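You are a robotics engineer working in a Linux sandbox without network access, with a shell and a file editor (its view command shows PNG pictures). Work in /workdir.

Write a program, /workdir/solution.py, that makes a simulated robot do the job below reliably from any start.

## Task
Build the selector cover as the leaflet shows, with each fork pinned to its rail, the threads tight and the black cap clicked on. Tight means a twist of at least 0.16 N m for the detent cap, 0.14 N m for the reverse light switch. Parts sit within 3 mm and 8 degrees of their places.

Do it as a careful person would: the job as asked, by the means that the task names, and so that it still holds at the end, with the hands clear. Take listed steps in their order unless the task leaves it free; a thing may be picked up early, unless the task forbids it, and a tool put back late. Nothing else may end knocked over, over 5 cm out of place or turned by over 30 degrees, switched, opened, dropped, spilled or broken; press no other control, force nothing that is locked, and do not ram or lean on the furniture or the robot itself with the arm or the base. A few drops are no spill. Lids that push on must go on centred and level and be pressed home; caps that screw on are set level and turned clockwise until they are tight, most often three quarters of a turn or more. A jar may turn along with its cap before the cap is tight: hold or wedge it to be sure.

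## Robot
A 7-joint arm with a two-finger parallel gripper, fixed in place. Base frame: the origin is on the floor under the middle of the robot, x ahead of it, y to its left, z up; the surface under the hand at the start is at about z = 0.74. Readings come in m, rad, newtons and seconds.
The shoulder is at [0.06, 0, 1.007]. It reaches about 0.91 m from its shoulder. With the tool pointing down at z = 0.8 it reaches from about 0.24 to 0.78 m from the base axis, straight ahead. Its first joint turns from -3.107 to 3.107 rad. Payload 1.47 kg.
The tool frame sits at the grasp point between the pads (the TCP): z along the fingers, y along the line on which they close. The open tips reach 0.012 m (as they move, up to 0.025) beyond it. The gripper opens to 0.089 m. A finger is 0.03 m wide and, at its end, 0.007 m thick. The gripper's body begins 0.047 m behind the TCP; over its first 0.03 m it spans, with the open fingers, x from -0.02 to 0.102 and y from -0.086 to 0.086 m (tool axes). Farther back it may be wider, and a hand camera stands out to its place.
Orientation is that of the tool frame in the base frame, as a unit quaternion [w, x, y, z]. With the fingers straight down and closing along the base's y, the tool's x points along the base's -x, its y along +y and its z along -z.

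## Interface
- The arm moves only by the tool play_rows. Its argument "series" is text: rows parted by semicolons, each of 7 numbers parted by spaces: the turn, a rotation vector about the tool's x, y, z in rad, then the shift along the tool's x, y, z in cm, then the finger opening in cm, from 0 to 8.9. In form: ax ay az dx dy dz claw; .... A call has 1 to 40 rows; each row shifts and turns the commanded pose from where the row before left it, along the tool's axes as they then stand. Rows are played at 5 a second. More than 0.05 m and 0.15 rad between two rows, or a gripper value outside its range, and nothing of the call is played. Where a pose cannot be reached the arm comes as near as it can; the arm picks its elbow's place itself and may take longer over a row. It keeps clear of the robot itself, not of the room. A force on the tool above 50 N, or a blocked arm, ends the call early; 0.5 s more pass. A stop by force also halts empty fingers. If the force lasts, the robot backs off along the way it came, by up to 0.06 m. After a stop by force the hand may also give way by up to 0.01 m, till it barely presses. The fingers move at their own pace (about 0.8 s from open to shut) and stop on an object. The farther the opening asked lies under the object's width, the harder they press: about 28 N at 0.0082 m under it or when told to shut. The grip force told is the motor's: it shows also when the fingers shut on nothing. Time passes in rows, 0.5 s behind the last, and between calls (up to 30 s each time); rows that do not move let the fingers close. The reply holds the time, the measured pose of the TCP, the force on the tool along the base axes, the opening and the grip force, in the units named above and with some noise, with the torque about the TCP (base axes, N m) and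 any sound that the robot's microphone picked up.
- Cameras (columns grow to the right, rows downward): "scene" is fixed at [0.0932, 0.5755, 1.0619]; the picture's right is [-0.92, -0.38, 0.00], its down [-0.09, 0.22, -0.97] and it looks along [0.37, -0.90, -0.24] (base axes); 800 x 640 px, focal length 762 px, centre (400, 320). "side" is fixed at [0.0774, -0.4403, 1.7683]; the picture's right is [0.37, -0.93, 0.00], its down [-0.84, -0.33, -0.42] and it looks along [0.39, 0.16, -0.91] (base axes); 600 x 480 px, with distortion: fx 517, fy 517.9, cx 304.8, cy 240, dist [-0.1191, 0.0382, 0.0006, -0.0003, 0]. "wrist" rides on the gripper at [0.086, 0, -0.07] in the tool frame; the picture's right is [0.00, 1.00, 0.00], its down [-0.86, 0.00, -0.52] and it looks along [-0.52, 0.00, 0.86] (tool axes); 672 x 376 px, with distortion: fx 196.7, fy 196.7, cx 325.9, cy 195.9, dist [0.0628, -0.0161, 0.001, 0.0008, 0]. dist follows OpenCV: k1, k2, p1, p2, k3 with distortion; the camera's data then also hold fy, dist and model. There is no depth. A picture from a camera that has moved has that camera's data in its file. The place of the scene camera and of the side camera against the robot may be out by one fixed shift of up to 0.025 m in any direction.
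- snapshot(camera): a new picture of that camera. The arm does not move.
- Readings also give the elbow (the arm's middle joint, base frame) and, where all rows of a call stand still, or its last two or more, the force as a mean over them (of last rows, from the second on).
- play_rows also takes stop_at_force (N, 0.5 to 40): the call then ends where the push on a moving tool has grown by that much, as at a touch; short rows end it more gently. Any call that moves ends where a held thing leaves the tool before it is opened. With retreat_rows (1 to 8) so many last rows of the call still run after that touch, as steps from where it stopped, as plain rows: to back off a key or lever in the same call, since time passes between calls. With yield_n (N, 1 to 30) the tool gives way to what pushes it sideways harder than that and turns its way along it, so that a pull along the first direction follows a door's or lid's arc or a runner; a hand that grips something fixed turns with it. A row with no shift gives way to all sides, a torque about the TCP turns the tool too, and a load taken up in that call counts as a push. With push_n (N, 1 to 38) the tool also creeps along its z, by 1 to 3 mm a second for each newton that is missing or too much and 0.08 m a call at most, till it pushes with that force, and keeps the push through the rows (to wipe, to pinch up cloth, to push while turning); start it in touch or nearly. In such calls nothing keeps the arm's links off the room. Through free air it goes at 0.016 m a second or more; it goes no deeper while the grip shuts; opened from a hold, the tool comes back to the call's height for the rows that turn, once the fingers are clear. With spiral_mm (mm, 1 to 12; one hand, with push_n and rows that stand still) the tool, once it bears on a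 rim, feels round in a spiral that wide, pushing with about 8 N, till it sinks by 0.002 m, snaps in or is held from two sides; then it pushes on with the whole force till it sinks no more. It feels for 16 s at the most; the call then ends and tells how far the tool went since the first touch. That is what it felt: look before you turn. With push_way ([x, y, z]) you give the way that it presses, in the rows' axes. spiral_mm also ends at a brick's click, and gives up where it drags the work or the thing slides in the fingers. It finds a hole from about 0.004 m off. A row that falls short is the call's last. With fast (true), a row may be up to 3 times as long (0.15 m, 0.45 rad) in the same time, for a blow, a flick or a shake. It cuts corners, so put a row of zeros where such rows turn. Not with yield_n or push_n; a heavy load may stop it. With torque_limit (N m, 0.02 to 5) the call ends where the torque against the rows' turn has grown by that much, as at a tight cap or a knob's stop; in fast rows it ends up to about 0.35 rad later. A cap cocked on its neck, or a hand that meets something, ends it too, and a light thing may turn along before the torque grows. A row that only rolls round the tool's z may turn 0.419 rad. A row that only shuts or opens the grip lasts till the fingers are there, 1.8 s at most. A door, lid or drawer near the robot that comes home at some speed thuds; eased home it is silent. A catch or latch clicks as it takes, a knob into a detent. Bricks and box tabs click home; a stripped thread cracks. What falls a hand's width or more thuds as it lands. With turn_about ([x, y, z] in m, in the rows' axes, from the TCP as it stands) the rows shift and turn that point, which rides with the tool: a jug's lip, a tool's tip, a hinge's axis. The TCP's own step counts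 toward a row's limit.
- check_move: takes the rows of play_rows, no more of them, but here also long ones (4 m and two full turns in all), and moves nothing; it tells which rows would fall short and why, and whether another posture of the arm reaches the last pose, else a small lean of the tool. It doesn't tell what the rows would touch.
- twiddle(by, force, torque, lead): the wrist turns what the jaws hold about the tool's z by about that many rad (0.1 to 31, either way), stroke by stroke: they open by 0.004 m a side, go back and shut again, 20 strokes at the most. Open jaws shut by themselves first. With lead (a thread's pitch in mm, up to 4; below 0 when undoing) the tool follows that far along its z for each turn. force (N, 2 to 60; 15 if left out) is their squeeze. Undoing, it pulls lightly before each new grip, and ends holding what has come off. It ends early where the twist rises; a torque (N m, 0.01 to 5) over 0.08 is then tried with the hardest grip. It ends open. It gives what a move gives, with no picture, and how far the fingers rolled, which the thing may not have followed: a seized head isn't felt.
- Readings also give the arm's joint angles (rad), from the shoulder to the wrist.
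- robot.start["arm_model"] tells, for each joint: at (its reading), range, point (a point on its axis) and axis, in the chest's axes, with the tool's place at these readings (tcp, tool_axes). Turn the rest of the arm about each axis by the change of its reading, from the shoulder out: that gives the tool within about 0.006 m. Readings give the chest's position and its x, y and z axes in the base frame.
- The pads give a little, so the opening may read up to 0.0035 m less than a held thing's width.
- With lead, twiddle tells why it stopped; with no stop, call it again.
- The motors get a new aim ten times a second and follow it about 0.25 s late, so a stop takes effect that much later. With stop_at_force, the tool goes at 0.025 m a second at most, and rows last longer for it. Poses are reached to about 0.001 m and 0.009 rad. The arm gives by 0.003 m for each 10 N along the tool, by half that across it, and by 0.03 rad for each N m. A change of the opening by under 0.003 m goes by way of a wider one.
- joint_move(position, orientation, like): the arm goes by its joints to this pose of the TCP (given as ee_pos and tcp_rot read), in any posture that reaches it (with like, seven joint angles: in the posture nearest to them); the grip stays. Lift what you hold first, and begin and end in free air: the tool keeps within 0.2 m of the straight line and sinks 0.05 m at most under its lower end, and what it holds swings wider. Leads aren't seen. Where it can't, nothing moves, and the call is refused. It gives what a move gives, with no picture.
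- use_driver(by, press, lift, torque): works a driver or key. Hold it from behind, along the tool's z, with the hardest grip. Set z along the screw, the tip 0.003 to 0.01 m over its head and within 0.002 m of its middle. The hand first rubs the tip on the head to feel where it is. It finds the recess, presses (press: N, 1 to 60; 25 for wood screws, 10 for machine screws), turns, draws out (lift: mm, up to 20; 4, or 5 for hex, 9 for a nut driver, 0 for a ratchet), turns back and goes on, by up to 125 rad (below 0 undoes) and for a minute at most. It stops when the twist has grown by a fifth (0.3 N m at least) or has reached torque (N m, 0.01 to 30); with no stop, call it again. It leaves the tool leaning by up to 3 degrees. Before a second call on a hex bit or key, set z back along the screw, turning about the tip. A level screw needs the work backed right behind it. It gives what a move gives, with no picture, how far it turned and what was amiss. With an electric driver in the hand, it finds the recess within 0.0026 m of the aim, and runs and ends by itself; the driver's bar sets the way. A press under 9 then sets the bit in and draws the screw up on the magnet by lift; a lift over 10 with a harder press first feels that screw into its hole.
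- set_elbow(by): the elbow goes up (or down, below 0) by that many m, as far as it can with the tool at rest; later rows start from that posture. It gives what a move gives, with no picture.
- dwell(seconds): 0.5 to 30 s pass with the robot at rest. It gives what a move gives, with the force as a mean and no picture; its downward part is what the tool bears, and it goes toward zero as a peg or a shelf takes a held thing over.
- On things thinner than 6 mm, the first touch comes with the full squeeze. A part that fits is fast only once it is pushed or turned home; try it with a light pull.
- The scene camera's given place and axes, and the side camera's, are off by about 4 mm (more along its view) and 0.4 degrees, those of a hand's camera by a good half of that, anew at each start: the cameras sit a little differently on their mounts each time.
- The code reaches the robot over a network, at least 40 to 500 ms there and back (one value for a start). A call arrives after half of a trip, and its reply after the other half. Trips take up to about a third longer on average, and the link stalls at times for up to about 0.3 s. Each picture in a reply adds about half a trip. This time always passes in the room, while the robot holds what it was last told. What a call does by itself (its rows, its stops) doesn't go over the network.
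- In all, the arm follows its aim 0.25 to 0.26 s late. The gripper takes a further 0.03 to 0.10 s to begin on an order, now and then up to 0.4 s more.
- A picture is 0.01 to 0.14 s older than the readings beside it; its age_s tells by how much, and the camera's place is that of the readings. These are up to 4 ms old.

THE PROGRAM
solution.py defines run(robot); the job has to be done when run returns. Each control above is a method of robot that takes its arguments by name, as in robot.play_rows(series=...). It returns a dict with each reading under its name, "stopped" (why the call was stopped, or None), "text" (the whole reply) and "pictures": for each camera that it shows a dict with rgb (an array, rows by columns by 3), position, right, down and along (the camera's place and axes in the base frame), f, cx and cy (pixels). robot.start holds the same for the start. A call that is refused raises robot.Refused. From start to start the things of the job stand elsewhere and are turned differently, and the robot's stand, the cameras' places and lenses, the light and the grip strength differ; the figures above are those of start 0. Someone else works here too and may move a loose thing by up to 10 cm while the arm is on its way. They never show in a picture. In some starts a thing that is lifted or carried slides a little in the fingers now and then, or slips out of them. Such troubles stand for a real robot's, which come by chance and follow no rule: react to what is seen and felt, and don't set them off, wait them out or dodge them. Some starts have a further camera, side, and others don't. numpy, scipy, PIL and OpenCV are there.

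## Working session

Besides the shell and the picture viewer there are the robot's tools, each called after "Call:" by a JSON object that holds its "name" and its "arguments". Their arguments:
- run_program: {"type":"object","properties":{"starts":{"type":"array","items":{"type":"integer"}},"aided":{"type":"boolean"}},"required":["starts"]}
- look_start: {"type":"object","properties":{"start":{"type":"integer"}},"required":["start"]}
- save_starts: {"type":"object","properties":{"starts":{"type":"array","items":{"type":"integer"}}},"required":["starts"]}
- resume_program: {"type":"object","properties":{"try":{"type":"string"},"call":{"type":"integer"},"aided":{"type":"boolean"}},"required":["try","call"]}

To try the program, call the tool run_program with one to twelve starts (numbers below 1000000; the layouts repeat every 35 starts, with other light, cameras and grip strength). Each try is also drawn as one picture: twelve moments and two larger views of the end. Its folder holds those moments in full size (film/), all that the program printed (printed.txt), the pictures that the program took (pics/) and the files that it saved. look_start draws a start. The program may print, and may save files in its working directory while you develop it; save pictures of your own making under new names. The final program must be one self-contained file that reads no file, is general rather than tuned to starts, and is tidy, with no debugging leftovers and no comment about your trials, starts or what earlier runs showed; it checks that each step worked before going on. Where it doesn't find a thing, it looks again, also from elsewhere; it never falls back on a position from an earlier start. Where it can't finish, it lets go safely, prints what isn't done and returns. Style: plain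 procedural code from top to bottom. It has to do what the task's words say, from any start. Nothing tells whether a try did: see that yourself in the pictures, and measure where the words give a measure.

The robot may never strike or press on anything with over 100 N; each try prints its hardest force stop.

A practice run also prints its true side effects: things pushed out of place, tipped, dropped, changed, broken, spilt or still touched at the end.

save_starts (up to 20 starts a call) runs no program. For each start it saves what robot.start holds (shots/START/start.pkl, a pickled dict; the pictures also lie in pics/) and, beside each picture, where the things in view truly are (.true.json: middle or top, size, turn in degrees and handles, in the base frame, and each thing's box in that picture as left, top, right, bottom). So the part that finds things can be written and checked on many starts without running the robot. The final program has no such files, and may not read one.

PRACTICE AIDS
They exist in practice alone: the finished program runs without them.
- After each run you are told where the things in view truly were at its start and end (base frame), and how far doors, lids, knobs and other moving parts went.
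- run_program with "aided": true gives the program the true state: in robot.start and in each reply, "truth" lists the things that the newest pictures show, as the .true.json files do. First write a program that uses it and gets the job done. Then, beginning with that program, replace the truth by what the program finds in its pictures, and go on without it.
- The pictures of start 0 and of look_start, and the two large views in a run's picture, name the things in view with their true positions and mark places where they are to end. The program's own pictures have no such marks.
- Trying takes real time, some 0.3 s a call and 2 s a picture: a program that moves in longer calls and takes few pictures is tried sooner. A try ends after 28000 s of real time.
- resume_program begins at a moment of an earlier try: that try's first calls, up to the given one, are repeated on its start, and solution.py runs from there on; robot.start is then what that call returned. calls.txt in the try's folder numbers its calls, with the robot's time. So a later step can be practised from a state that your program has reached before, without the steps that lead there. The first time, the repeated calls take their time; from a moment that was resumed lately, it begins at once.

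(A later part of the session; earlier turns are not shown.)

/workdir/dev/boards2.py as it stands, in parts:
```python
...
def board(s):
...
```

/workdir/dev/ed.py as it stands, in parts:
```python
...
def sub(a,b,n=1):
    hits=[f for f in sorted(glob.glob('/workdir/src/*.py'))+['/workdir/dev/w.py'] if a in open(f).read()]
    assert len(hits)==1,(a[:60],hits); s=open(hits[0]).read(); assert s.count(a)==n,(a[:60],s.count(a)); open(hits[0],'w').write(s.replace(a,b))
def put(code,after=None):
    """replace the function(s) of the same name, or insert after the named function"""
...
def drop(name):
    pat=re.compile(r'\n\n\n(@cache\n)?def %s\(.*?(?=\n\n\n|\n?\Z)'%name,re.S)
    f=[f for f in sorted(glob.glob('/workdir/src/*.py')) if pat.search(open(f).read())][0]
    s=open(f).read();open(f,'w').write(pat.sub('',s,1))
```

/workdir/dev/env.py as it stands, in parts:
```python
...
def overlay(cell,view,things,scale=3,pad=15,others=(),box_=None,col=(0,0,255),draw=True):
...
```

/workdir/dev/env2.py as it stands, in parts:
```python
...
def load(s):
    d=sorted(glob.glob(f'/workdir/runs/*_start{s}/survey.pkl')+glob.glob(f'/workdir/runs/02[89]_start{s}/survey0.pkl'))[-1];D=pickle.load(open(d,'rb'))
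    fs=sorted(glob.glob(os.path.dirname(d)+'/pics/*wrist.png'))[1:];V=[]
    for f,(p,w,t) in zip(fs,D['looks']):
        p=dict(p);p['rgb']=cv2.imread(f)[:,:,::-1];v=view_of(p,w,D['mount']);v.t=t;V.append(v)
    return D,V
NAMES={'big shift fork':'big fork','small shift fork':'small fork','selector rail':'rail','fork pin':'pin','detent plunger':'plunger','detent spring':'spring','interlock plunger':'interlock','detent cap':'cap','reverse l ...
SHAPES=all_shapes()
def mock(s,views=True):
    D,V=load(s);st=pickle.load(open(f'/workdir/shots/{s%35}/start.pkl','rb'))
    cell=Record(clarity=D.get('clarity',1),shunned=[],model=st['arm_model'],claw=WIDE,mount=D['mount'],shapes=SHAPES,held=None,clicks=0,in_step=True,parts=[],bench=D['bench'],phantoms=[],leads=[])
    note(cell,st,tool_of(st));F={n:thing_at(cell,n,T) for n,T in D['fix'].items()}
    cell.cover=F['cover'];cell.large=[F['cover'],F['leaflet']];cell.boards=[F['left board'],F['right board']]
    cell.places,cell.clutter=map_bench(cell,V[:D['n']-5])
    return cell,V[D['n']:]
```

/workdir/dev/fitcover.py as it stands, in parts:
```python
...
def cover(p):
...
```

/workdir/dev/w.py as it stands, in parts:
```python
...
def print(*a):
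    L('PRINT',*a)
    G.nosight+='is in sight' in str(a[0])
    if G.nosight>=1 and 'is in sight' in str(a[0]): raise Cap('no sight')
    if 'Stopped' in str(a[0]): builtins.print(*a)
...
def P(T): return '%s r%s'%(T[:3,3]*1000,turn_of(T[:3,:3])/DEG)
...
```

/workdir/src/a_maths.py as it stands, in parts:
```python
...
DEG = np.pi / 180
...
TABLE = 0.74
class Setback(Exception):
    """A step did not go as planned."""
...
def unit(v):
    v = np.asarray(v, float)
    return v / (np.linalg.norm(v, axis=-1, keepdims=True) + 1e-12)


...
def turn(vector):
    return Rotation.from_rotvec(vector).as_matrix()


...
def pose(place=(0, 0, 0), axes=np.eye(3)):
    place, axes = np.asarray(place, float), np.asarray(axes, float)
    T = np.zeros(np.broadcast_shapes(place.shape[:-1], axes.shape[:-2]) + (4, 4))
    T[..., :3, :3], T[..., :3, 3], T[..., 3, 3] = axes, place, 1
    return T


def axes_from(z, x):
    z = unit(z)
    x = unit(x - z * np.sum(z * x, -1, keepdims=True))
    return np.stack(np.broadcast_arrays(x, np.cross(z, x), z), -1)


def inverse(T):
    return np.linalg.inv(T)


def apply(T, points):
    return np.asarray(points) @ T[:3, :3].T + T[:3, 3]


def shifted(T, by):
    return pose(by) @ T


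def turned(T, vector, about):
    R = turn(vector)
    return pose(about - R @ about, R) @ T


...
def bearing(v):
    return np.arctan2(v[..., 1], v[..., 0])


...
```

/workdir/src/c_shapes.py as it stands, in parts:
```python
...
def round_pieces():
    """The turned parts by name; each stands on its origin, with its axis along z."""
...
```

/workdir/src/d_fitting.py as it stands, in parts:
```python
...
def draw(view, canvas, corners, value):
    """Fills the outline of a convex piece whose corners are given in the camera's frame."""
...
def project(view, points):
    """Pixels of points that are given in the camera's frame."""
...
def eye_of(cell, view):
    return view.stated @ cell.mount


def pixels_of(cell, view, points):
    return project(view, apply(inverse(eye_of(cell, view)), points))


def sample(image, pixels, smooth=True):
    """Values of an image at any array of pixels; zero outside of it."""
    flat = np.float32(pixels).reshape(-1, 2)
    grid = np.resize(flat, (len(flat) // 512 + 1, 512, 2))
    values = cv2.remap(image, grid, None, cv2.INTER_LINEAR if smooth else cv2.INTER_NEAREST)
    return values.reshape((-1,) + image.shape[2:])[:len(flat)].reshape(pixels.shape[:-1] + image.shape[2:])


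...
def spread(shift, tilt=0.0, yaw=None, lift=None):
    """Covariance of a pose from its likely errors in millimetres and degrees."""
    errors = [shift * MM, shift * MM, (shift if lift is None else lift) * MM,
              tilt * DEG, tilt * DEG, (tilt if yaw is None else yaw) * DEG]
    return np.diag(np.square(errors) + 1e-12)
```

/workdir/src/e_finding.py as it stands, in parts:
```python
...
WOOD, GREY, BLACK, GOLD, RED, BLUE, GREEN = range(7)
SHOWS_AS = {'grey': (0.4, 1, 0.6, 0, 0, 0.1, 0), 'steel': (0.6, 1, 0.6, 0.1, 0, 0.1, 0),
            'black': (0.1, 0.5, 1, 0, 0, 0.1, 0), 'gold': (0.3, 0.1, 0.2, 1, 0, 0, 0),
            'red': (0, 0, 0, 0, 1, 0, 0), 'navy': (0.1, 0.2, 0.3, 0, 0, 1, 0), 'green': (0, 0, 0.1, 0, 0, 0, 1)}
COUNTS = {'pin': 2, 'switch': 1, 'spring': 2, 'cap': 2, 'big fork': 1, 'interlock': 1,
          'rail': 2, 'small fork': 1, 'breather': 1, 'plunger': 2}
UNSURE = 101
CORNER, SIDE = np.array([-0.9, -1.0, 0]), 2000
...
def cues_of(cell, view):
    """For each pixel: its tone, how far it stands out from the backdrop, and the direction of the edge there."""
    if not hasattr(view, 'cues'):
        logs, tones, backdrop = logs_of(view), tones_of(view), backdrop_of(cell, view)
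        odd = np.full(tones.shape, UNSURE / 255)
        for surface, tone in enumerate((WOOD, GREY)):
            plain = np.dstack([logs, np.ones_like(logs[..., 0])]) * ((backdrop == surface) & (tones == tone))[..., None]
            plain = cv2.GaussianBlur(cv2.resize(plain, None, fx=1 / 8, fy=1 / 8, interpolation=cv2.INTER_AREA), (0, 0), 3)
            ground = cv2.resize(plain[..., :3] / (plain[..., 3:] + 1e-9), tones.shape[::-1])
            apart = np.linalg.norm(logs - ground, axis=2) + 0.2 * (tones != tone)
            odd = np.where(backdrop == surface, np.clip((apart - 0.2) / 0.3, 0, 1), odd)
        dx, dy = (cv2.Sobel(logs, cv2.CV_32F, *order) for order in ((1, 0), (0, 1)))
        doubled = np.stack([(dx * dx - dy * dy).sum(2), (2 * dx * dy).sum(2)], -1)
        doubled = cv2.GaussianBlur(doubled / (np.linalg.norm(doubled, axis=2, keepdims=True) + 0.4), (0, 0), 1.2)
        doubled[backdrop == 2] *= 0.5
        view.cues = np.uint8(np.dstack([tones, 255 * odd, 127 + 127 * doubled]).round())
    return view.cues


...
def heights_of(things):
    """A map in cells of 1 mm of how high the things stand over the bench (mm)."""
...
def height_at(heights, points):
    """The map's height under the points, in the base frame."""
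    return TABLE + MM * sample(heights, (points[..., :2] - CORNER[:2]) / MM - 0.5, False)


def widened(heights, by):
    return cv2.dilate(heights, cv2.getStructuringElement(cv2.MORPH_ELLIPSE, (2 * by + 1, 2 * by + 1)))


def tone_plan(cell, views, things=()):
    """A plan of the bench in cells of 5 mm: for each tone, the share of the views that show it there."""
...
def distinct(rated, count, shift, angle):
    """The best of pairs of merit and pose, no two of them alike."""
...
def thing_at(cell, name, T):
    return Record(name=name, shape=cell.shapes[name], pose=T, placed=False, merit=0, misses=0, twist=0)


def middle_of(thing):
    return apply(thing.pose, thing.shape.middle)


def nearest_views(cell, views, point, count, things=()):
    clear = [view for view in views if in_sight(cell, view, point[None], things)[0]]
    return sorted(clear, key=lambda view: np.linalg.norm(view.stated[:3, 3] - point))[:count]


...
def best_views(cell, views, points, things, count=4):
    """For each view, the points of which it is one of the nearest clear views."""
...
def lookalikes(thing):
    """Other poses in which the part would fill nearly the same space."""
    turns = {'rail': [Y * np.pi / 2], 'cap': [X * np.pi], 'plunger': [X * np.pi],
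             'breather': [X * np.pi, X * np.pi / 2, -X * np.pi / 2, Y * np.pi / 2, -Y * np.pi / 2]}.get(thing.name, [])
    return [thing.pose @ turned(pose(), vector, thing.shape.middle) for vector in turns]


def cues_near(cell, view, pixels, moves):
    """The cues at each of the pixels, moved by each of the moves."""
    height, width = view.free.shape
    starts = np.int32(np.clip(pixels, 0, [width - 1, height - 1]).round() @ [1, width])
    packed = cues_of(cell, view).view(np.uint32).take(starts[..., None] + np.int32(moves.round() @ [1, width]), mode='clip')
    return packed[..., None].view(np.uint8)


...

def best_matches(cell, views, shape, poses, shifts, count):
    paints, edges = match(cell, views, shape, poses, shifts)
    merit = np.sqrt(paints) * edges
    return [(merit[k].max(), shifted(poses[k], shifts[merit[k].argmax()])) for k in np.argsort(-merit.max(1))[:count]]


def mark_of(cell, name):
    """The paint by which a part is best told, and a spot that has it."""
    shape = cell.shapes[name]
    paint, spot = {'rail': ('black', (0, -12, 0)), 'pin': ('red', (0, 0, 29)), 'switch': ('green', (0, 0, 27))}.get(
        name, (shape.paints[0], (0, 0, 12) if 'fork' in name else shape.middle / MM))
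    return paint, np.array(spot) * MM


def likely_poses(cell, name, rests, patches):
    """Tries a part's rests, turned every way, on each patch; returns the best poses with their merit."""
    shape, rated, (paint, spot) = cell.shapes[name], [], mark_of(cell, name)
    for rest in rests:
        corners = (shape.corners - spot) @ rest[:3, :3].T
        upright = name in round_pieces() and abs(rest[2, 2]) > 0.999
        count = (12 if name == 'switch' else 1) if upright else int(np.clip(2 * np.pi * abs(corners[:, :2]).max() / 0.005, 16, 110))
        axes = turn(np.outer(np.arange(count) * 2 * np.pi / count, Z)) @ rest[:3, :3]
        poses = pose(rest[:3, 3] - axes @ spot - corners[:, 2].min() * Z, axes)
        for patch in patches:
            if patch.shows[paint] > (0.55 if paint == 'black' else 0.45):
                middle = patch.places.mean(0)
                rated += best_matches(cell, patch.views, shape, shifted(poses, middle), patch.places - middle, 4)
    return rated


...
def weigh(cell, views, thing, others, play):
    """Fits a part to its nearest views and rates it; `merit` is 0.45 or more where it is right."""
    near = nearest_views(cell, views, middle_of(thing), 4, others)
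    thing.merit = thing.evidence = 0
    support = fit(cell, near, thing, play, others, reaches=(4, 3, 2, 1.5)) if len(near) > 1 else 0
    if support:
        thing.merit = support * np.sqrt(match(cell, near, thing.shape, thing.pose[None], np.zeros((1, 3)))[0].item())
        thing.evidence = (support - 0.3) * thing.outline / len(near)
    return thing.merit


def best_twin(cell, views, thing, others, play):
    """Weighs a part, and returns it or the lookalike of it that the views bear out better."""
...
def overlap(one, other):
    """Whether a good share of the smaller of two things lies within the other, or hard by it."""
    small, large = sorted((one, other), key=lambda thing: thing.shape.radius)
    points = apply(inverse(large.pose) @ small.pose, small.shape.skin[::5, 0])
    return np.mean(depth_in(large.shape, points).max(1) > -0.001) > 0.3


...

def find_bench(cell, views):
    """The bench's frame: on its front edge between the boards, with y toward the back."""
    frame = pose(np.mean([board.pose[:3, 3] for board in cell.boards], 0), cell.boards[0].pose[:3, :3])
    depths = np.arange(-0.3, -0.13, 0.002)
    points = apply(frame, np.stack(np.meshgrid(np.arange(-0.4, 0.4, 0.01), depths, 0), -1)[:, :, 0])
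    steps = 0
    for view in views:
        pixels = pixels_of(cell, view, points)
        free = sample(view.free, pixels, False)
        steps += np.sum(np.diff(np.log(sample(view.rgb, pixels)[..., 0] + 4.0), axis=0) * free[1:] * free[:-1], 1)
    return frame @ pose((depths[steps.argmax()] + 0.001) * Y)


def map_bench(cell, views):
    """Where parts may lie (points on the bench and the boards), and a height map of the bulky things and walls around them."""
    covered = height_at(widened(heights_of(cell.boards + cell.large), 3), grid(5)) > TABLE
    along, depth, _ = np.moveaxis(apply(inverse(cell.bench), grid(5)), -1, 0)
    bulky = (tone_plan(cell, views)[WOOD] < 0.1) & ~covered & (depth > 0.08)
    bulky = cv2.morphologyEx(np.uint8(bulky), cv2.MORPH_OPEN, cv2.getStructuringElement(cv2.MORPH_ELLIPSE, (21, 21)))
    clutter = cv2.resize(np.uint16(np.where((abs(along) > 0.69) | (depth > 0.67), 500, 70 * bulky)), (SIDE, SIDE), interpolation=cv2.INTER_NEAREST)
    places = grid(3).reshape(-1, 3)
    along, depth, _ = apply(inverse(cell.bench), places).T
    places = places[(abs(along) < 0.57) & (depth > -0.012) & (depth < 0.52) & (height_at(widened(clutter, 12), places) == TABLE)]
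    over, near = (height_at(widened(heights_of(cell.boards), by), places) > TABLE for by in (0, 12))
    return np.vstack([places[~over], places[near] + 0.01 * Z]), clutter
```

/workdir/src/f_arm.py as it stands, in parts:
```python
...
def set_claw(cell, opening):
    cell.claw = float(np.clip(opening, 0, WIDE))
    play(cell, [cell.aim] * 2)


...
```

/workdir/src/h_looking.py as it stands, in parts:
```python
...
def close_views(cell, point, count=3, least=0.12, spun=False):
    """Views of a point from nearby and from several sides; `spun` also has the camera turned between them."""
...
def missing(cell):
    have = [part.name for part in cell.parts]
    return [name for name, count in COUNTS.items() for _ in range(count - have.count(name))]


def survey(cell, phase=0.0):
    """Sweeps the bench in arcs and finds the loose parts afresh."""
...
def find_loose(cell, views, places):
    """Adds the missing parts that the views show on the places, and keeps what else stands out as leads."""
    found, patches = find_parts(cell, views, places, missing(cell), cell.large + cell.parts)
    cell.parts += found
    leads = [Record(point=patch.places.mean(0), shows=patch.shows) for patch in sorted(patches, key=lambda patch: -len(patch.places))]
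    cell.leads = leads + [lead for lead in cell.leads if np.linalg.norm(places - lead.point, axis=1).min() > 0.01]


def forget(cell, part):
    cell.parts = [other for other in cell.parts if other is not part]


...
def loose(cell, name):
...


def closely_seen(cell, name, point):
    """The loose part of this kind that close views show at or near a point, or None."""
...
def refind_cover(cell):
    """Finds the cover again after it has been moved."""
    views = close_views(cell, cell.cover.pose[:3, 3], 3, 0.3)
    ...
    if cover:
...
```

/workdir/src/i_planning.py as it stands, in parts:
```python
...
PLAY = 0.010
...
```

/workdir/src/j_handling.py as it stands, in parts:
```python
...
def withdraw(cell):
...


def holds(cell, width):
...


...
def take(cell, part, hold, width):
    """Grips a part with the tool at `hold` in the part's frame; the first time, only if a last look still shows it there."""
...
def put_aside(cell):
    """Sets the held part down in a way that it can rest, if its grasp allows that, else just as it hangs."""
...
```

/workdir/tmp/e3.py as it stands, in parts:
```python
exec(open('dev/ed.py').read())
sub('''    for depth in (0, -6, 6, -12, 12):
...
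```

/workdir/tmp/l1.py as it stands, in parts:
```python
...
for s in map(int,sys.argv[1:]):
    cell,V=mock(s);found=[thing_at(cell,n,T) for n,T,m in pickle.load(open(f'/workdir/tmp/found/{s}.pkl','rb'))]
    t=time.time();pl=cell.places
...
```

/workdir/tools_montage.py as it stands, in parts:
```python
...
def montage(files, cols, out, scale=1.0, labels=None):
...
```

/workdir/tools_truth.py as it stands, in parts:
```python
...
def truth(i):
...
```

View /workdir/tmp/a.png

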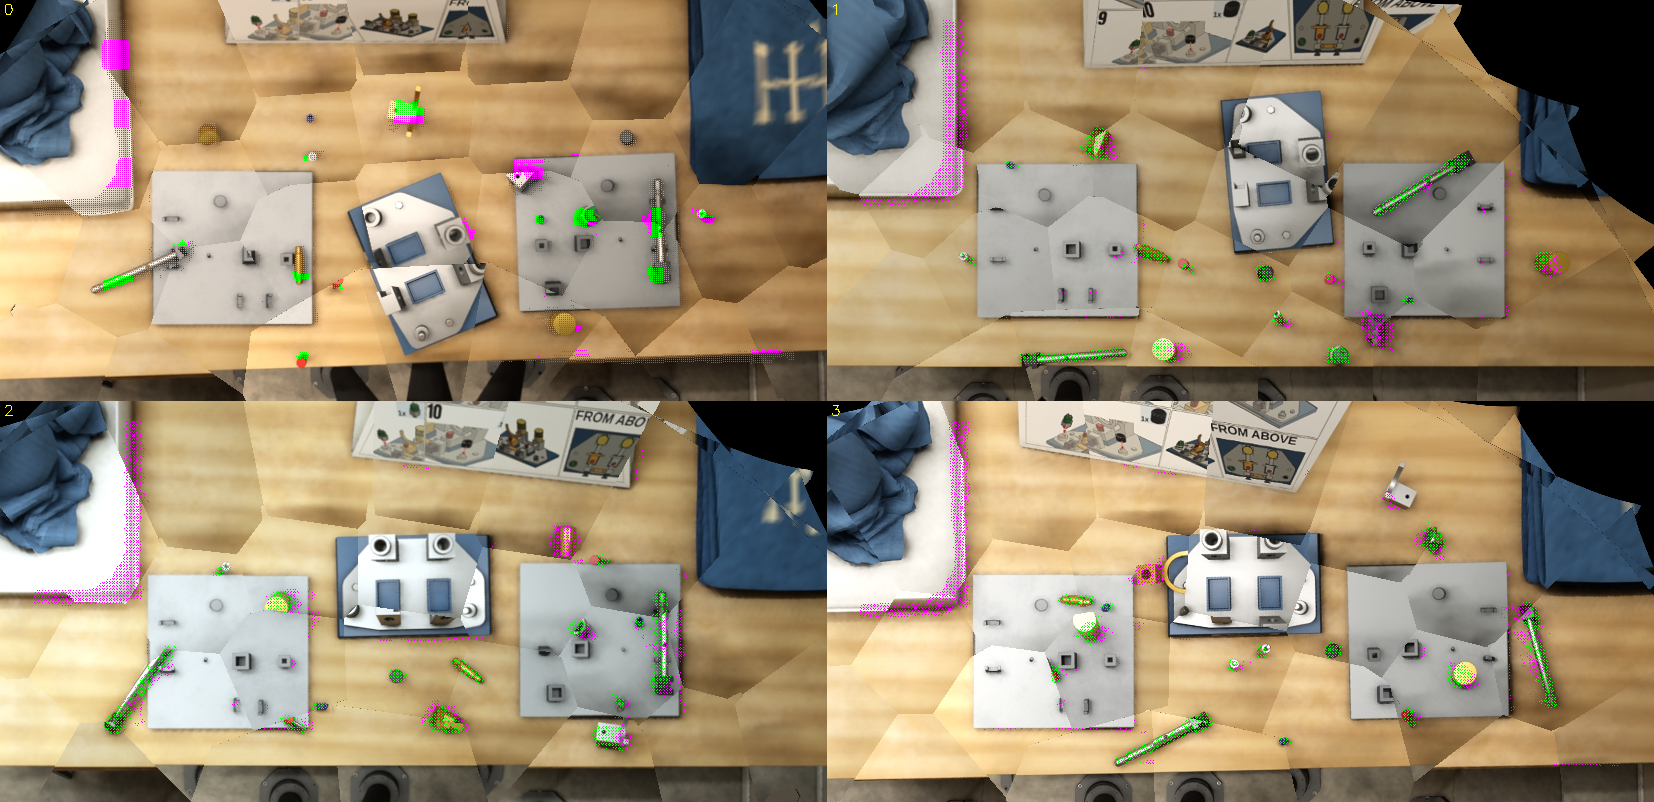

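```bash
cd /workdir; cat > tmp/l2.py <<'E'
exec(open('/workdir/dev/env2.py').read())
ims=[]
for s in map(int,sys.argv[1:]):
    cell,V=mock(s);D,VV=load(s);far=VV[:D['n']-5]
    a,d=np.meshgrid(np.arange(-0.72,0.72,0.003),np.arange(0.66,-0.06,-0.003));P=apply(cell.bench,np.stack([a,d,0*a+0.005],-1)).reshape(-1,3)
    for W in (far,V):
        ch=best_views(cell,W,P,[],1) if W is V else None;im=np.zeros((len(P),3),np.uint8)
        if W is V:
            for v,i in zip(W,ch): im[i]=sample(v.rgb,pixels_of(cell,v,P[i]))[:,::-1]
        else:
            pl=tone_plan(cell,W);im[:]=(255*sample(np.ascontiguousarray(np.moveaxis(pl[[BLUE,GREY,WOOD]],0,-1)),(P[:,:2]-CORNER[:2])/0.005-0.5)).astype(np.uint8)
        im=im.reshape(a.shape+(3,)).copy();c=np.uint8(height_at(cell.clutter,P).reshape(a.shape)>TABLE)
        im[cv2.morphologyEx(c,cv2.MORPH_GRADIENT,np.ones((2,2)))>0]=(0,255,255);ims.append(im)
    print(s,[round(bearing(b.pose[:3,0])/DEG,1) for b in cell.boards])
montage(ims,4,'/workdir/tmp/a.png')
E
python tmp/l2.py 23 28 29 13 0 5
```

```text
23 [np.float64(-91.9), np.float64(-89.7)]
28 [np.float64(-45.0), np.float64(-44.9)]
29 [np.float64(-44.9), np.float64(-44.8)]
13 [np.float64(-46.2), np.float64(-44.9)]
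0 [np.float64(-90.1), np.float64(-90.0)]
5 [np.float64(-45.8), np.float64(-44.9)]
```

View /workdir/tmp/a.png

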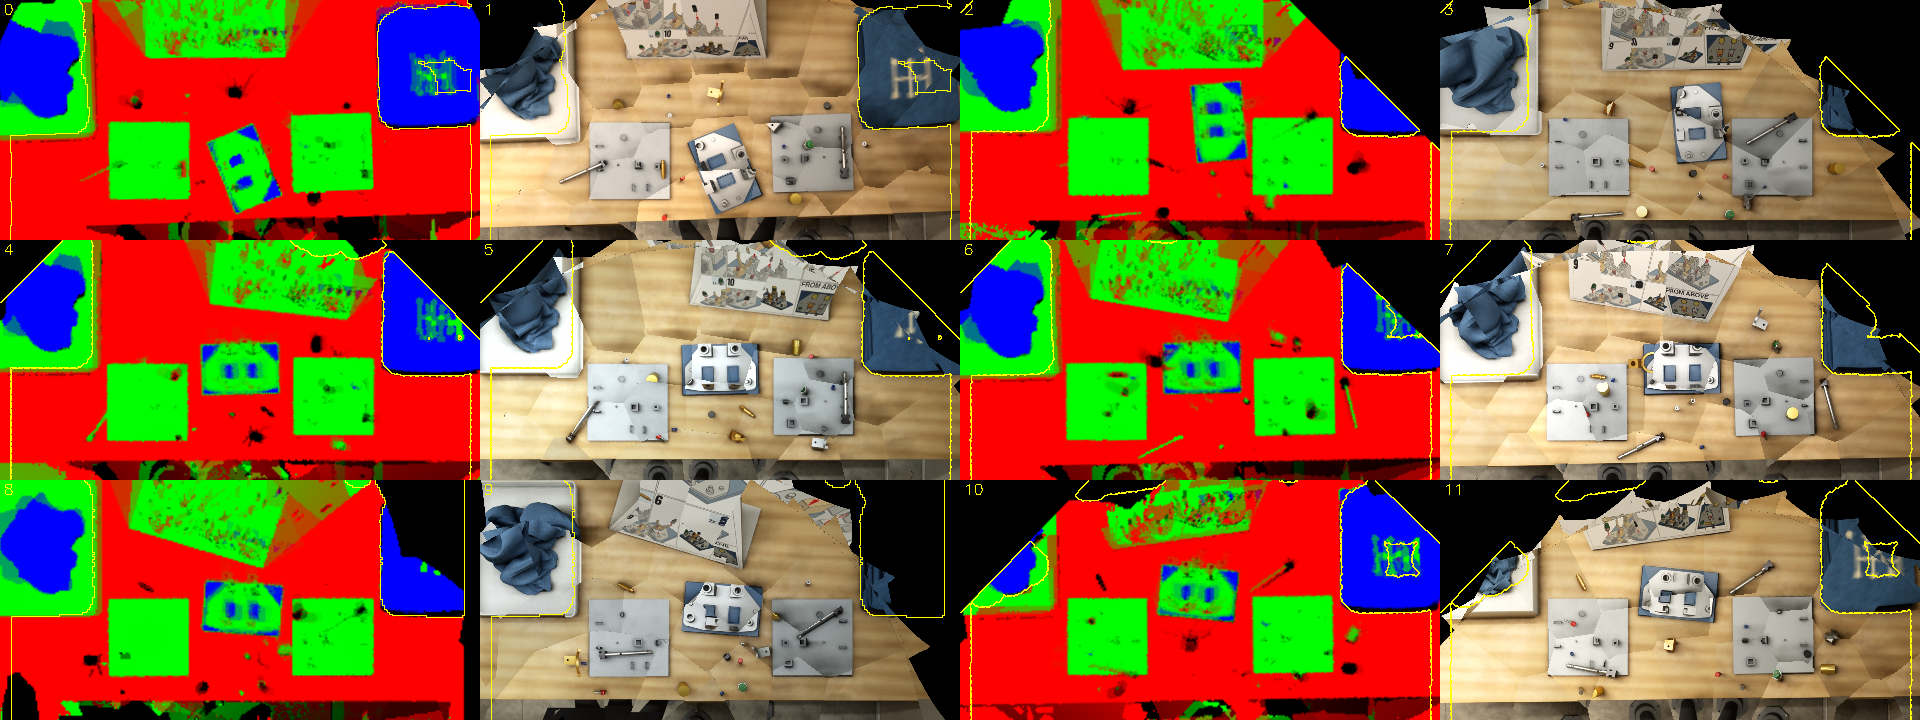

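```bash
cd /workdir; cat > tmp/e4.py <<'E'
exec(open('dev/ed.py').read())
sub("bulky = (tone_plan(cell, views)[WOOD] < 0.1)","bulky = (tone_plan(cell, views)[WOOD] < 0.5)")
put('''def find_bench(cell, views):
    """The bench's frame: on its front edge between the boards, with y toward the back."""
    middle, depths, edges = np.mean([board.pose[:3, 3] for board in cell.boards], 0), np.arange(-0.3, -0.11, 0.002), []
    for yaw in np.arange(-6, 6.1, 0.5) * DEG:
        frame, steps = pose(middle, turn(yaw * Z) @ cell.boards[0].pose[:3, :3]), 0
        points = apply(frame, np.stack(np.meshgrid(np.arange(-0.4, 0.4, 0.01), depths, 0), -1)[:, :, 0])
        for view in views:
            pixels = pixels_of(cell, view, points)
            free = sample(view.free, pixels, False)
            steps += np.sum(np.diff(np.log(sample(view.rgb, pixels)[..., 0] + 4.0), axis=0) * free[1:] * free[:-1], 1)
        edges.append((steps.max(), frame @ pose((depths[steps.argmax()] + 0.001) * Y)))
    return max(edges, key=lambda edge: edge[0])[1]


def backdrop_of(cell, view):
    """What each pixel would show without the parts: 0 the bench, 1 a board's face, 2 something else, 3 something blue."""
    backdrop, back = np.zeros_like(view.free), inverse(eye_of(cell, view))
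    ground = apply(back @ cell.bench, np.stack(np.meshgrid(np.arange(-0.8, 0.8, 0.02), np.arange(-0.5, 0.001, 0.02), 0), -1))
    draw(view, backdrop, ground.reshape(-1, 3), 2)
    for thing in cell.boards + cell.large:
        for k, piece in enumerate(thing.shape.solids):
            draw(view, backdrop, apply(back @ thing.pose, piece.corners), 2 + (piece.paint == 'blue' or thing.name == 'leaflet'))
            if k == 0 and 'board' in thing.name:
                draw(view, backdrop, apply(back @ thing.pose, piece.corners[piece.corners[:, 2] > 0]), 1)
    grown = cv2.dilate(np.where(view.free, backdrop, 3), np.ones((5, 5)))
    return np.where(grown > 1, grown, backdrop)


def odd_patches(cell, views, places, things):
    """Small groups of the places over which something stands out that is none of the things, the largest first.

    Each has its nearest views, and for each paint the spots in space at which it shows.
    """
    table, masks, found = np.array(list(SHOWS_AS.values())).T, [view.free.copy() for view in views], []
    for view, mask in zip(views, masks):
        for thing in [thing for thing in things if thing.name in COUNTS]:
            for piece in thing.shape.solids:
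                draw(view, mask, apply(inverse(eye_of(cell, view)) @ thing.pose, piece.corners), 0)
    for height in (0.006, 0.016, 0.028):
        points = places + height * Z
        chosen = best_views(cell, views, points, things)
        votes, paints = np.zeros(len(places)), np.zeros((len(places), len(SHOWS_AS)))
        for view, mask, index in zip(views, masks, chosen):
            pixels = pixels_of(cell, view, points[index])
            (tone, seen), free = sample(cues_of(cell, view), pixels, False).T[:2], sample(cv2.erode(mask, np.ones((7, 7))), pixels, False)
            votes[index] += np.select([seen > UNSURE, seen < UNSURE], [free, -1.5])
            paints[index] += table[tone]
        found.append((places[votes > 1], points[votes > 1], (paints / np.maximum(chosen.sum(0), 1)[:, None])[votes > 1]))
    (places, points, paints), patches = map(np.concatenate, zip(*found)), []
    _, numbers, sizes = np.unique(places[:, :2] // 0.024, axis=0, return_inverse=True, return_counts=True)
    for inside in (numbers == number for number in np.argsort(-sizes) if sizes[number] > 3):
        near = nearest_views(cell, views, points[inside].mean(0), 3, things)
        spots = {paint: points[inside & (shows > (0.55 if paint == 'black' else 0.45))] for paint, shows in zip(SHOWS_AS, paints.T)}
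        if len(near) > 1:
            patches.append(Record(places=np.unique(places[inside], axis=0), views=near, spots=spots))
    return patches


def rests_of(name):
    """The usual ways in which a part rests, as turns about its x and its y."""
    rests = [(-1, 0), (-1, 90), (-5, 0)] if name == 'rail' else [(0, 0)] if 'fork' in name else [(0, 0), (90, 0)]
    return [turn(pitch * DEG * X) @ turn(roll * DEG * Y) for pitch, roll in rests]


def cues_near(cell, view, pixels, middle, shifts):
    """The cues at each of the pixels, moved as each of the shifts would move a point near the middle."""
    (height, width), moves = view.free.shape, pixels_of(cell, view, middle + shifts) - pixels_of(cell, view, middle)
    starts = np.int32(np.clip(pixels, 0, [width - 1, height - 1]).round() @ [1, width])
    packed = cues_of(cell, view).view(np.uint32).take(starts[..., None] + np.int32(moves.round() @ [1, width]), mode='clip')
    return packed[..., None].view(np.uint8)


def paint_match(cell, views, shape, poses, shifts):
    """How well the views show a shape's paints, for each pose moved by each small shift."""
    spots, middle, sums = np.random.default_rng(0).permutation(len(shape.skin))[:30], apply(poses.mean(0), shape.middle), 0
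    for spot in spots:
        point, table = poses @ [*shape.skin[spot, 0] - 0.0015 * shape.skin[spot, 1], 1], np.float32(SHOWS_AS[shape.paints[spot]])
        for view in views:
            cues = cues_near(cell, view, pixels_of(cell, view, point[:, :3]), middle, shifts)
            sums += table[cues[..., 0]] * (cues[..., 1] + np.float32(85))
    return sums / (340 * len(spots) * len(views))


def edge_match(cell, views, shape, poses, shifts):
    """How well the views show a shape's edges, for each pose moved by each small shift."""
    index = np.random.default_rng(0).permutation(len(shape.edges))[:450 if shape.smooth.mean() > 0.3 else 180]
    place, stretch, *faces = shape.edges[index].transpose(1, 0, 2)
    middle, edges, outline = apply(poses.mean(0), shape.middle), 0, 5
    for view in views:
        seen = inverse(eye_of(cell, view)) @ poses
        starts, ends = (points @ seen[:, :3, :3].transpose(0, 2, 1) + seen[:, None, :3, 3] for points in (place, place + stretch))
        one, other = (inverse(seen)[:, :3, 3] @ normal.T > np.sum(place * normal, 1) for normal in faces)
        k, e = np.nonzero(np.where(shape.smooth[index], one != other, one | other))
        here, ahead = project(view, starts[k, e]), project(view, ends[k, e])
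        (u, v), length = unit(ahead - here).T, sample(view.free, here, False) * np.minimum(np.linalg.norm(ahead - here, axis=1), 3)
        cues = cues_near(cell, view, here, middle, shifts)
        for channel, weight in ((2, v * v - u * u), (3, -2 * u * v)):
            sums = sparse.csr_array((np.float32(weight * length / 127), (k, np.arange(len(k)))), (len(poses), len(k)))
            edges += sums @ (cues[..., channel] - np.float32(127))
        outline += np.bincount(k, length, len(poses))[:, None]
    return edges / outline


def match(cell, views, shape, poses, shifts, floor=0.0):
    """Each pose at its best shift, with its merit; `floor` gives the paints a say where the edges are still off."""
    merits = np.sqrt(paint_match(cell, views, shape, poses, shifts)) * (floor + edge_match(cell, views, shape, poses, shifts))
    return merits.max(1), shifted(poses, shifts[merits.argmax(1)])


def jiggled(cell, views, shape, poses, step, count, floor=0.0):
    """For each pose the best of small shifts and turns, with its merit."""
    shifts, turns = np.random.default_rng(len(poses)).normal(0, step, (2, count, 3)) * (np.arange(count) > 0)[:, None]
    swings = pose(shape.middle, turn(1.5 * turns / shape.radius)) @ pose(-shape.middle)
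    merits, tried = match(cell, views, shape, (np.array(poses)[:, None] @ swings).reshape(-1, 4, 4), shifts, floor)
    best = merits.reshape(-1, count).argmax(1) + count * np.arange(len(poses))
    return list(zip(merits[best], tried[best]))


def usual_poses(cell, name, patches):
    """Tries a part's rests, turned every way, on each patch that shows its paint; returns poses with their merit."""
    shape, rated, (paint, spot) = cell.shapes[name], [], mark_of(cell, name)
    for rest in rests_of(name):
        corners = (shape.corners - spot) @ rest.T
        upright = name in round_pieces() and rest[2, 2] == 1
        count = (12 if name == 'switch' else 1) if upright else int(np.clip(2 * np.pi * abs(corners[:, :2]).max() / 0.005, 16, 110))
        axes = turn(np.outer(np.arange(count) * 2 * np.pi / count, Z)) @ rest
        for patch in [patch for patch in patches if len(patch.spots[paint])]:
            middle = patch.places.mean(0)
            merits, poses = match(cell, patch.views, shape, pose(middle - axes @ spot - corners[:, 2].min() * Z, axes), patch.places - middle)
            rated += [(merits[k], poses[k]) for k in np.argsort(-merits)[:4]]
    return rated


def any_poses(cell, name, patches):
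    """Tries a part turned anyhow on the patches that show most of its paint; returns poses with their merit."""
    shape, rated, (paint, spot) = cell.shapes[name], [], mark_of(cell, name)
    axes = Rotation.random(300 if name in round_pieces() else 4000 if name == 'rail' else 1500, 0).as_matrix()
    axes = axes_from(axes[..., 2], X) if name in round_pieces() else axes
    lowest = (axes[:, 2] @ (shape.corners - spot).T).min(1)
    axes, lowest = axes[lowest > -0.06], lowest[lowest > -0.06]
    for patch in sorted(patches, key=lambda patch: -len(patch.spots[paint]))[:4]:
        spots = patch.spots[paint][::1 + len(patch.spots[paint]) // 100]
        if len(spots) > 2:
            middle = spots.mean(0)
            poses = pose(middle - axes @ spot, axes)
            merits = paint_match(cell, patch.views, shape, poses, spots - middle) * (spots[:, 2] + lowest[:, None] > TABLE - 0.006)
            best = list(zip(merits.max(1), shifted(poses, (spots - middle)[merits.argmax(1)])))
            for step, count, floor in ((0.004, 40, 0.5), (0.003, 20, 0.25), (0.002, 10, 0.1), (0.0015, 5, 0)):
                best = jiggled(cell, patch.views, shape, [T for _, T in distinct(best, count, 0.008, 0.4)], step, 16, floor)
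            rated += best
    return rated


def fits_of(cell, views, name, rated, others):
    """Fits a part to the best of the rated poses that other things leave free."""
    shape, better = cell.shapes[name], []
    for _, T in distinct(rated, 24, 0.01, 0.5):
        near = nearest_views(cell, views, apply(T, shape.middle), 3, others)
        if near and not any(overlap(thing_at(cell, name, T), other) for other in others):
            better += jiggled(cell, near, shape, [T], 0.0018, 40)
    return [best_twin(cell, views, thing_at(cell, name, T), others, spread(3, 12)) for _, T in distinct(better, 5, 0.008, 0.5)]


def find_parts(cell, views, places, wanted, others, fits=()):
    """Finds as many of the wanted parts (a list of names) on the places as it can; also returns the patches left over."""
    wanted, found, fits = list(wanted), [], list(fits)
    places = np.column_stack([places[:, :2], np.maximum(places[:, 2], height_at(heights_of([cell.cover]), places))])
    for search, least in ((usual_poses, 0.5), (any_poses, 0.5), (None, 0.38)):
        known = [thing for thing in others + found if thing is not cell.cover]
        patches = odd_patches(cell, views, places[height_at(widened(heights_of(known), 4), places) <= places[:, 2]], others + found)
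        for name in [name for name in COUNTS if name in wanted]:
            if search:
                taken = widened(heights_of(found), 6)
                free = [patch for patch in patches if np.mean(height_at(taken, patch.places) > TABLE) < 0.8]
                fits += fits_of(cell, views, name, search(cell, name, free), others + found)
            for thing in sorted(fits, key=lambda thing: -thing.merit):
                if thing.name == name and name in wanted and thing.merit > least and not any(overlap(thing, other) for other in found):
                    wanted.remove(name)
                    found.append(thing)
        places = np.vstack([places[:0]] + [patch.places for patch in patches])
    return found, patches
''',after='cues_near')
drop('best_matches');drop('likely_poses')
sub("np.sqrt(match(cell, near, thing.shape, thing.pose[None], np.zeros((1, 3)))[0].item())","np.sqrt(paint_match(cell, near, thing.shape, thing.pose[None], np.zeros((1, 3))).item())")
sub("        odd = np.full(tones.shape, UNSURE / 255)\n","        odd = np.where((tones >= GOLD) & ((tones != BLUE) | (backdrop < 3)), 1, UNSURE / 255)\n")
sub("doubled[backdrop == 2] *= 0.5","doubled[backdrop > 1] *= 0.5")
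E
python tmp/e4.py; grep -n "^def " src/e_finding.py | cut -d'(' -f1 | tr '\n' ' '
cat > dev/t6.py <<'E'
# t6.py any|both s:name ... : local search around the true place of parts in survey data
exec(open('/workdir/dev/env2.py').read())
mode=sys.argv[1];ims=[];lab=[];last=None
if mode=='any': usual_poses=lambda *a:[]
for a in sys.argv[2:]:
    s,nm=a.split(':');s=int(s);nm=nm.replace('_',' ')
    if s!=last:
        cell,V=mock(s);last=s;D,VV=load(s);cell.bench=find_bench(cell,VV[:D['n']-5]);cell.places,cell.clutter=map_bench(cell,VV[:D['n']-5])
        found=[thing_at(cell,n,T) for n,T,m in pickle.load(open(f'/workdir/tmp/found/{s}.pkl','rb'))]
    for t in truth(s):
        name=NAMES.get(t['name'])
        if name in(None,'cover') or nm not in(name,'all'): continue
        c=np.array(t['centre']);others=cell.large+[f for f in found if np.linalg.norm(middle_of(f)-c)>0.012]
        near=nearest_views(cell,V,c,6,cell.large);t0=time.time()
        F,P=find_parts(cell,near,cell.places[np.linalg.norm((cell.places-c)[:,:2],axis=1)<0.09],[name],others)
        th=F[0] if F else None;d=np.linalg.norm(middle_of(th)-c) if th else 1;tilt=np.arccos(th.pose[2,2])/DEG if th else 0
        ok=d<(0.005 if name=='rail' else 0.003) and (abs(tilt-t['tilt'])<(25 if name=='spring' else 10) or name=='interlock' or (name=='spring' and tilt>160) or (name=='rail' and abs(180-tilt-t['tilt'])<10))
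        print(s,name,'OK' if ok else '--','tilt %d/%d d %.0f m %.2f left %d t %.1f'%(t['tilt'],tilt,d*1000,th.merit if th else 0,len(P),time.time()-t0),flush=True)
        if not ok:
            for v in near[:2]:
                px=pixels_of(cell,v,c);x,y=np.clip(px-50,0,[672-100,376-100]).astype(int)
                ims.append(overlay(cell,v,[th or found[0]],2,box_=(x,y,x+100,y+100),draw=d<0.05));lab.append('%d %s'%(s,name))
if ims: montage(ims,8,'/workdir/tmp/m_%s.png'%mode,labels=lab)
E
(timeout 400 python dev/t6.py both 23:small_fork 28:small_fork 29:cap 9:rail 9:interlock 10:spring 13:big_fork 14:spring 15:breather 15:pin 15:plunger 16:cap 19:rail 20:rail > tmp/o1.txt 2>&1 & timeout 400 python dev/t6.py any 3:all 17:all > tmp/o2.txt 2>&1; wait); cat tmp/o1.txt tmp/o2.txt
```

```text
15:def logs_of 19:def tones_of 33:def backdrop_of 47:def cues_of 66:def grid 72:def heights_of 82:def height_at 87:def widened 91:def tone_plan 104:def likely_spots 125:def distinct 136:def thing_at 140:def middle_of 144:def nearest_views 149:def find_fixture 161:def best_views 171:def odd_patches 201:def rests_of 207:def lookalikes 214:def cues_near 222:def paint_match 233:def edge_match 253:def match 259:def mark_of 267:def jiggled 276:def usual_poses 291:def any_poses 311:def weigh 322:def best_twin 331:def overlap 338:def fits_of 348:def find_parts 368:def find_bench 382:def map_bench 23 small fork OK tilt 0/0 d 1 m 0.51 left 4 t 5.0
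28 small fork OK tilt 19/19 d 1 m 0.51 left 1 t 4.6
29 cap OK tilt 0/0 d 0 m 0.67 left 3 t 2.4
29 cap OK tilt 91/91 d 0 m 0.60 left 1 t 2.3
9 rail OK tilt 6/173 d 1 m 0.58 left 9 t 4.0
9 rail OK tilt 90/91 d 2 m 0.48 left 14 t 8.2
9 interlock OK tilt 0/90 d 1 m 0.59 left 0 t 3.6
10 spring OK tilt 0/18 d 1 m 0.46 left 5 t 2.6
10 spring OK tilt 0/2 d 1 m 0.52 left 3 t 1.1
13 big fork OK tilt 64/63 d 1 m 0.68 left 1 t 4.3
14 spring OK tilt 0/1 d 1 m 0.55 left 3 t 2.0
14 spring OK tilt 0/0 d 1 m 0.61 left 1 t 1.3
15 breather -- tilt 35/45 d 2 m 0.44 left 6 t 5.2
15 pin OK tilt 0/0 d 1 m 0.62 left 3 t 2.4
15 pin OK tilt 0/0 d 1 m 0.51 left 0 t 1.2
15 plunger OK tilt 0/0 d 2 m 0.49 left 8 t 4.4
15 plunger OK tilt 90/97 d 3 m 0.43 left 4 t 5.5
16 cap OK tilt 0/0 d 1 m 0.50 left 1 t 2.0
16 cap OK tilt 91/91 d 1 m 0.50 left 9 t 6.3
19 rail OK tilt 6/5 d 0 m 0.72 left 1 t 4.1
19 rail OK tilt 6/174 d 1 m 0.55 left 1 t 3.9
20 rail OK tilt 6/173 d 1 m 0.54 left 0 t 5.1
20 rail OK tilt 1/1 d 1 m 0.60 left 1 t 3.7
3 big fork OK tilt 72/72 d 1 m 0.62 left 2 t 4.3
3 rail OK tilt 5/174 d 1 m 0.56 left 13 t 4.8
3 pin OK tilt 0/1 d 0 m 0.66 left 0 t 2.3
3 plunger -- tilt 0/178 d 6 m 0.51 left 1 t 2.6
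3 spring OK tilt 0/170 d 2 m 0.60 left 1 t 1.6
3 small fork OK tilt 0/0 d 0 m 0.53 left 1 t 4.2
3 rail OK tilt 5/174 d 0 m 0.66 left 0 t 3.6
3 pin OK tilt 0/1 d 1 m 0.70 left 2 t 1.5
3 plunger OK tilt 0/0 d 0 m 0.55 left 5 t 2.7
3 spring OK tilt 0/3 d 2 m 0.65 left 1 t 1.7
3 interlock OK tilt 0/89 d 0 m 0.68 left 2 t 3.0
3 cap OK tilt 0/1 d 1 m 0.64 left 0 t 2.7
3 cap OK tilt 0/0 d 0 m 0.59 left 4 t 3.1
3 switch OK tilt 0/1 d 0 m 0.47 left 5 t 3.9
3 breather OK tilt 0/3 d 1 m 0.62 left 0 t 3.6
17 big fork OK tilt 0/0 d 1 m 0.71 left 4 t 3.3
17 rail -- tilt 6/22 d 0 m 0.55 left 2 t 3.6
17 pin OK tilt 0/0 d 1 m 0.69 left 3 t 2.6
17 plunger -- tilt 0/179 d 6 m 0.59 left 6 t 3.0
17 spring OK tilt 0/2 d 1 m 0.52 left 0 t 2.1
17 small fork OK tilt 20/19 d 0 m 0.59 left 3 t 3.7
17 rail OK tilt 0/179 d 1 m 0.61 left 3 t 4.9
17 pin OK tilt 0/1 d 1 m 0.66 left 5 t 2.7
17 plunger OK tilt 0/1 d 1 m 0.69 left 6 t 3.4
17 spring OK tilt 0/178 d 1 m 0.60 left 6 t 1.7
17 interlock OK tilt 0/89 d 1 m 0.74 left 0 t 2.9
17 cap OK tilt 91/91 d 1 m 0.62 left 1 t 3.5
17 cap OK tilt 0/0 d 1 m 0.69 left 1 t 3.5
17 switch OK tilt 0/0 d 0 m 0.54 left 1 t 3.9
17 breather OK tilt 0/3 d 1 m 0.58 left 5 t 3.5
```

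```bash
cd /workdir; cat > tmp/e5.py <<'E'
exec(open('dev/ed.py').read())
sub("    return [thing.pose @ turned(pose(), vector, thing.shape.middle) for vector in turns]","    about = 0.016 * Z if thing.name == 'plunger' else thing.shape.middle\n    return [thing.pose @ turned(pose(), vector, about) for vector in turns]")
put('''def find_loose(cell, views, places, fits=()):
    """Adds the missing parts that the views show on the places, and keeps what else stands out as leads."""
    found, patches = find_parts(cell, views, places, missing(cell), cell.large + cell.parts, fits)
    cell.parts += found
    cell.leads = [lead for lead in cell.leads if np.linalg.norm((places - lead.point)[:, :2], axis=1).min() > 0.005]
    cell.leads += [Record(point=patch.places.mean(0), shows={paint: len(spots) for paint, spots in patch.spots.items()})
                   for patch in patches if len(patch.places) > 4]


def refresh(cell, views, point, radius):
    """Brings what is known of the loose parts around a point up to date."""
    doubtful = []
    for part in [part for part in cell.parts if not part.placed and np.linalg.norm((middle_of(part) - point)[:2]) < radius]:
        others = cell.large + [other for other in cell.parts if other is not part]
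        if len(nearest_views(cell, views, middle_of(part), 2, others)) > 1:
            forget(cell, part)
            part = best_twin(cell, views, part, others, spread(2, 6))
            (cell.parts if part.merit > 0.5 else doubtful).append(part)
    places = cell.places[np.linalg.norm((cell.places - point)[:, :2], axis=1) < radius + 0.02]
    if missing(cell) and len(places):
        find_loose(cell, views, places, doubtful)


def locate(cell, name):
    """A loose part of this kind, just seen from close by; looks further afield as long as there is none."""
    paint, followed, surveys = mark_of(cell, name)[0], [], 0
    for _ in range(20):
        leads = [lead for lead in cell.leads if lead.shows[paint] > 2 and all(np.linalg.norm(lead.point - point) > 0.04 for point in followed)]
        if loose(cell, name):
            part = closely_seen(cell, name, middle_of(loose(cell, name)[0]))
            if part:
                return part
        elif leads and len(followed) < 3 + 2 * surveys:
            followed.append(max(leads, key=lambda lead: lead.shows[paint]).point)
            refresh(cell, close_views(cell, followed[-1] + 0.01 * Z, 4), followed[-1], 0.06)
        elif surveys < 2:
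            followed, surveys = [], surveys + 1
            survey(cell, surveys * 0.4)
    raise Setback(f'no {name} is in sight')


def recover(cell):
    """After a setback: frees the hand and lifts it clear, looks for what it has lost, and shuns the pose that it was sent to."""
    cell.shunned.append(cell.target)
    lost = cell.held and not holds(cell, cell.held.width)
    if lost:
        cell.held = None
    if not cell.held:
        set_claw(cell, max(cell.claw, cell.reply['grip_width'] + PLAY))
    below = cell.tool[:3, 3] * [1, 1, 0] + (TABLE + 0.02) * Z
    withdraw(cell)
    if cell.cover.lost:
        refind_cover(cell)
    if lost:
        refresh(cell, close_views(cell, below, 4, 0.19), below, 0.14)
    if cell.held:
        put_aside(cell)
''')
E
python tmp/e5.py; python - <<'E'
s=open('/workdir/dev/env2.py').read()
s=s.replace("    cell.places,cell.clutter=map_bench","    cell.bench=find_bench(cell,V[:D['n']-5]);cell.places,cell.clutter=map_bench")
open('/workdir/dev/env2.py','w').write(s)
s=open('/workdir/dev/t6.py').read()
s=s.replace(";D,VV=load(s);cell.bench=find_bench(cell,VV[:D['n']-5]);cell.places,cell.clutter=map_bench(cell,VV[:D['n']-5])","")
open('/workdir/dev/t6.py','w').write(s)
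E
cat > tmp/p1.py <<'E'
exec(open('/workdir/dev/env2.py').read())
import cProfile,pstats
t=time.time();cell,V=mock(23);print(time.time()-t)
pr=cProfile.Profile();pr.enable()
found,patches=find_parts(cell,V,cell.places,[n for n,c in COUNTS.items() for _ in range(c)],cell.large)
pr.disable();pstats.Stats(pr).sort_stats('cumtime').print_stats(22);print(len(found),[(len(p.places),apply(inverse(cell.bench),p.places.mean(0))[:2].round(2).tolist()) for p in patches])
E
python tmp/p1.py | cut -c1-200 | grep -v "^$"
```

```text
0.9975666999816895
         30716764 function calls (30716704 primitive calls) in 83.912 seconds
   Ordered by: cumulative time
   List reduced from 343 to 22 due to restriction <22>
   ncalls  tottime  percall  cumtime  percall filename:lineno(function)
        1    0.011    0.011   83.912   83.912 /workdir/src/e_finding.py:349(find_parts)
     1013    0.058    0.000   42.934    0.042 /workdir/src/e_finding.py:254(match)
       12    0.010    0.001   32.272    2.689 /workdir/src/e_finding.py:339(fits_of)
       10    0.052    0.005   31.831    3.183 /workdir/src/e_finding.py:277(usual_poses)
     1119    3.057    0.003   30.276    0.027 /workdir/src/e_finding.py:223(paint_match)
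    20484    1.494    0.000   28.507    0.001 /workdir/src/d_fitting.py:57(in_sight)
   338604    0.894    0.000   24.450    0.000 /workdir/src/d_fitting.py:45(pixels_of)
      648    0.053    0.000   24.309    0.038 /workdir/src/e_finding.py:144(nearest_views)
   106446    3.352    0.000   21.504    0.000 /workdir/src/e_finding.py:215(cues_near)
   199472    9.047    0.000   16.871    0.000 /workdir/src/b_solids.py:105(hidden_by)
        3    0.228    0.076   16.165    5.388 /workdir/src/e_finding.py:171(odd_patches)
     1013    3.773    0.004   16.120    0.016 /workdir/src/e_finding.py:234(edge_match)
   350359   11.521    0.000   15.004    0.000 /workdir/src/d_fitting.py:31(project)
      261    0.060    0.000   11.904    0.046 /workdir/src/e_finding.py:268(jiggled)
   553602    0.737    0.000   11.900    0.000 /workdir/src/a_maths.py:58(inverse)
       60    0.001    0.000   10.945    0.182 /workdir/src/e_finding.py:323(best_twin)
       99    0.004    0.000   10.940    0.111 /workdir/src/e_finding.py:312(weigh)
       98    0.151    0.002    4.136    0.042 /workdir/src/d_fitting.py:106(fit)
   752438    3.913    0.000    4.048    0.000 /workdir/src/a_maths.py:62(apply)
   868485    3.751    0.000    3.751    0.000 {method 'reduce' of 'numpy.ufunc' objects}
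15 [(64, [0.37, 0.12]), (51, [-0.42, 0.29]), (48, [-0.42, 0.44]), (45, [-0.42, 0.39]), (46, [-0.42, 0.41]), (46, [-0.42, 0.46]), (38, [-0.44, 0.26]), (37, [-0.43, 0.27]), (49, [0.37, 0.15]), (34, [-0.
```

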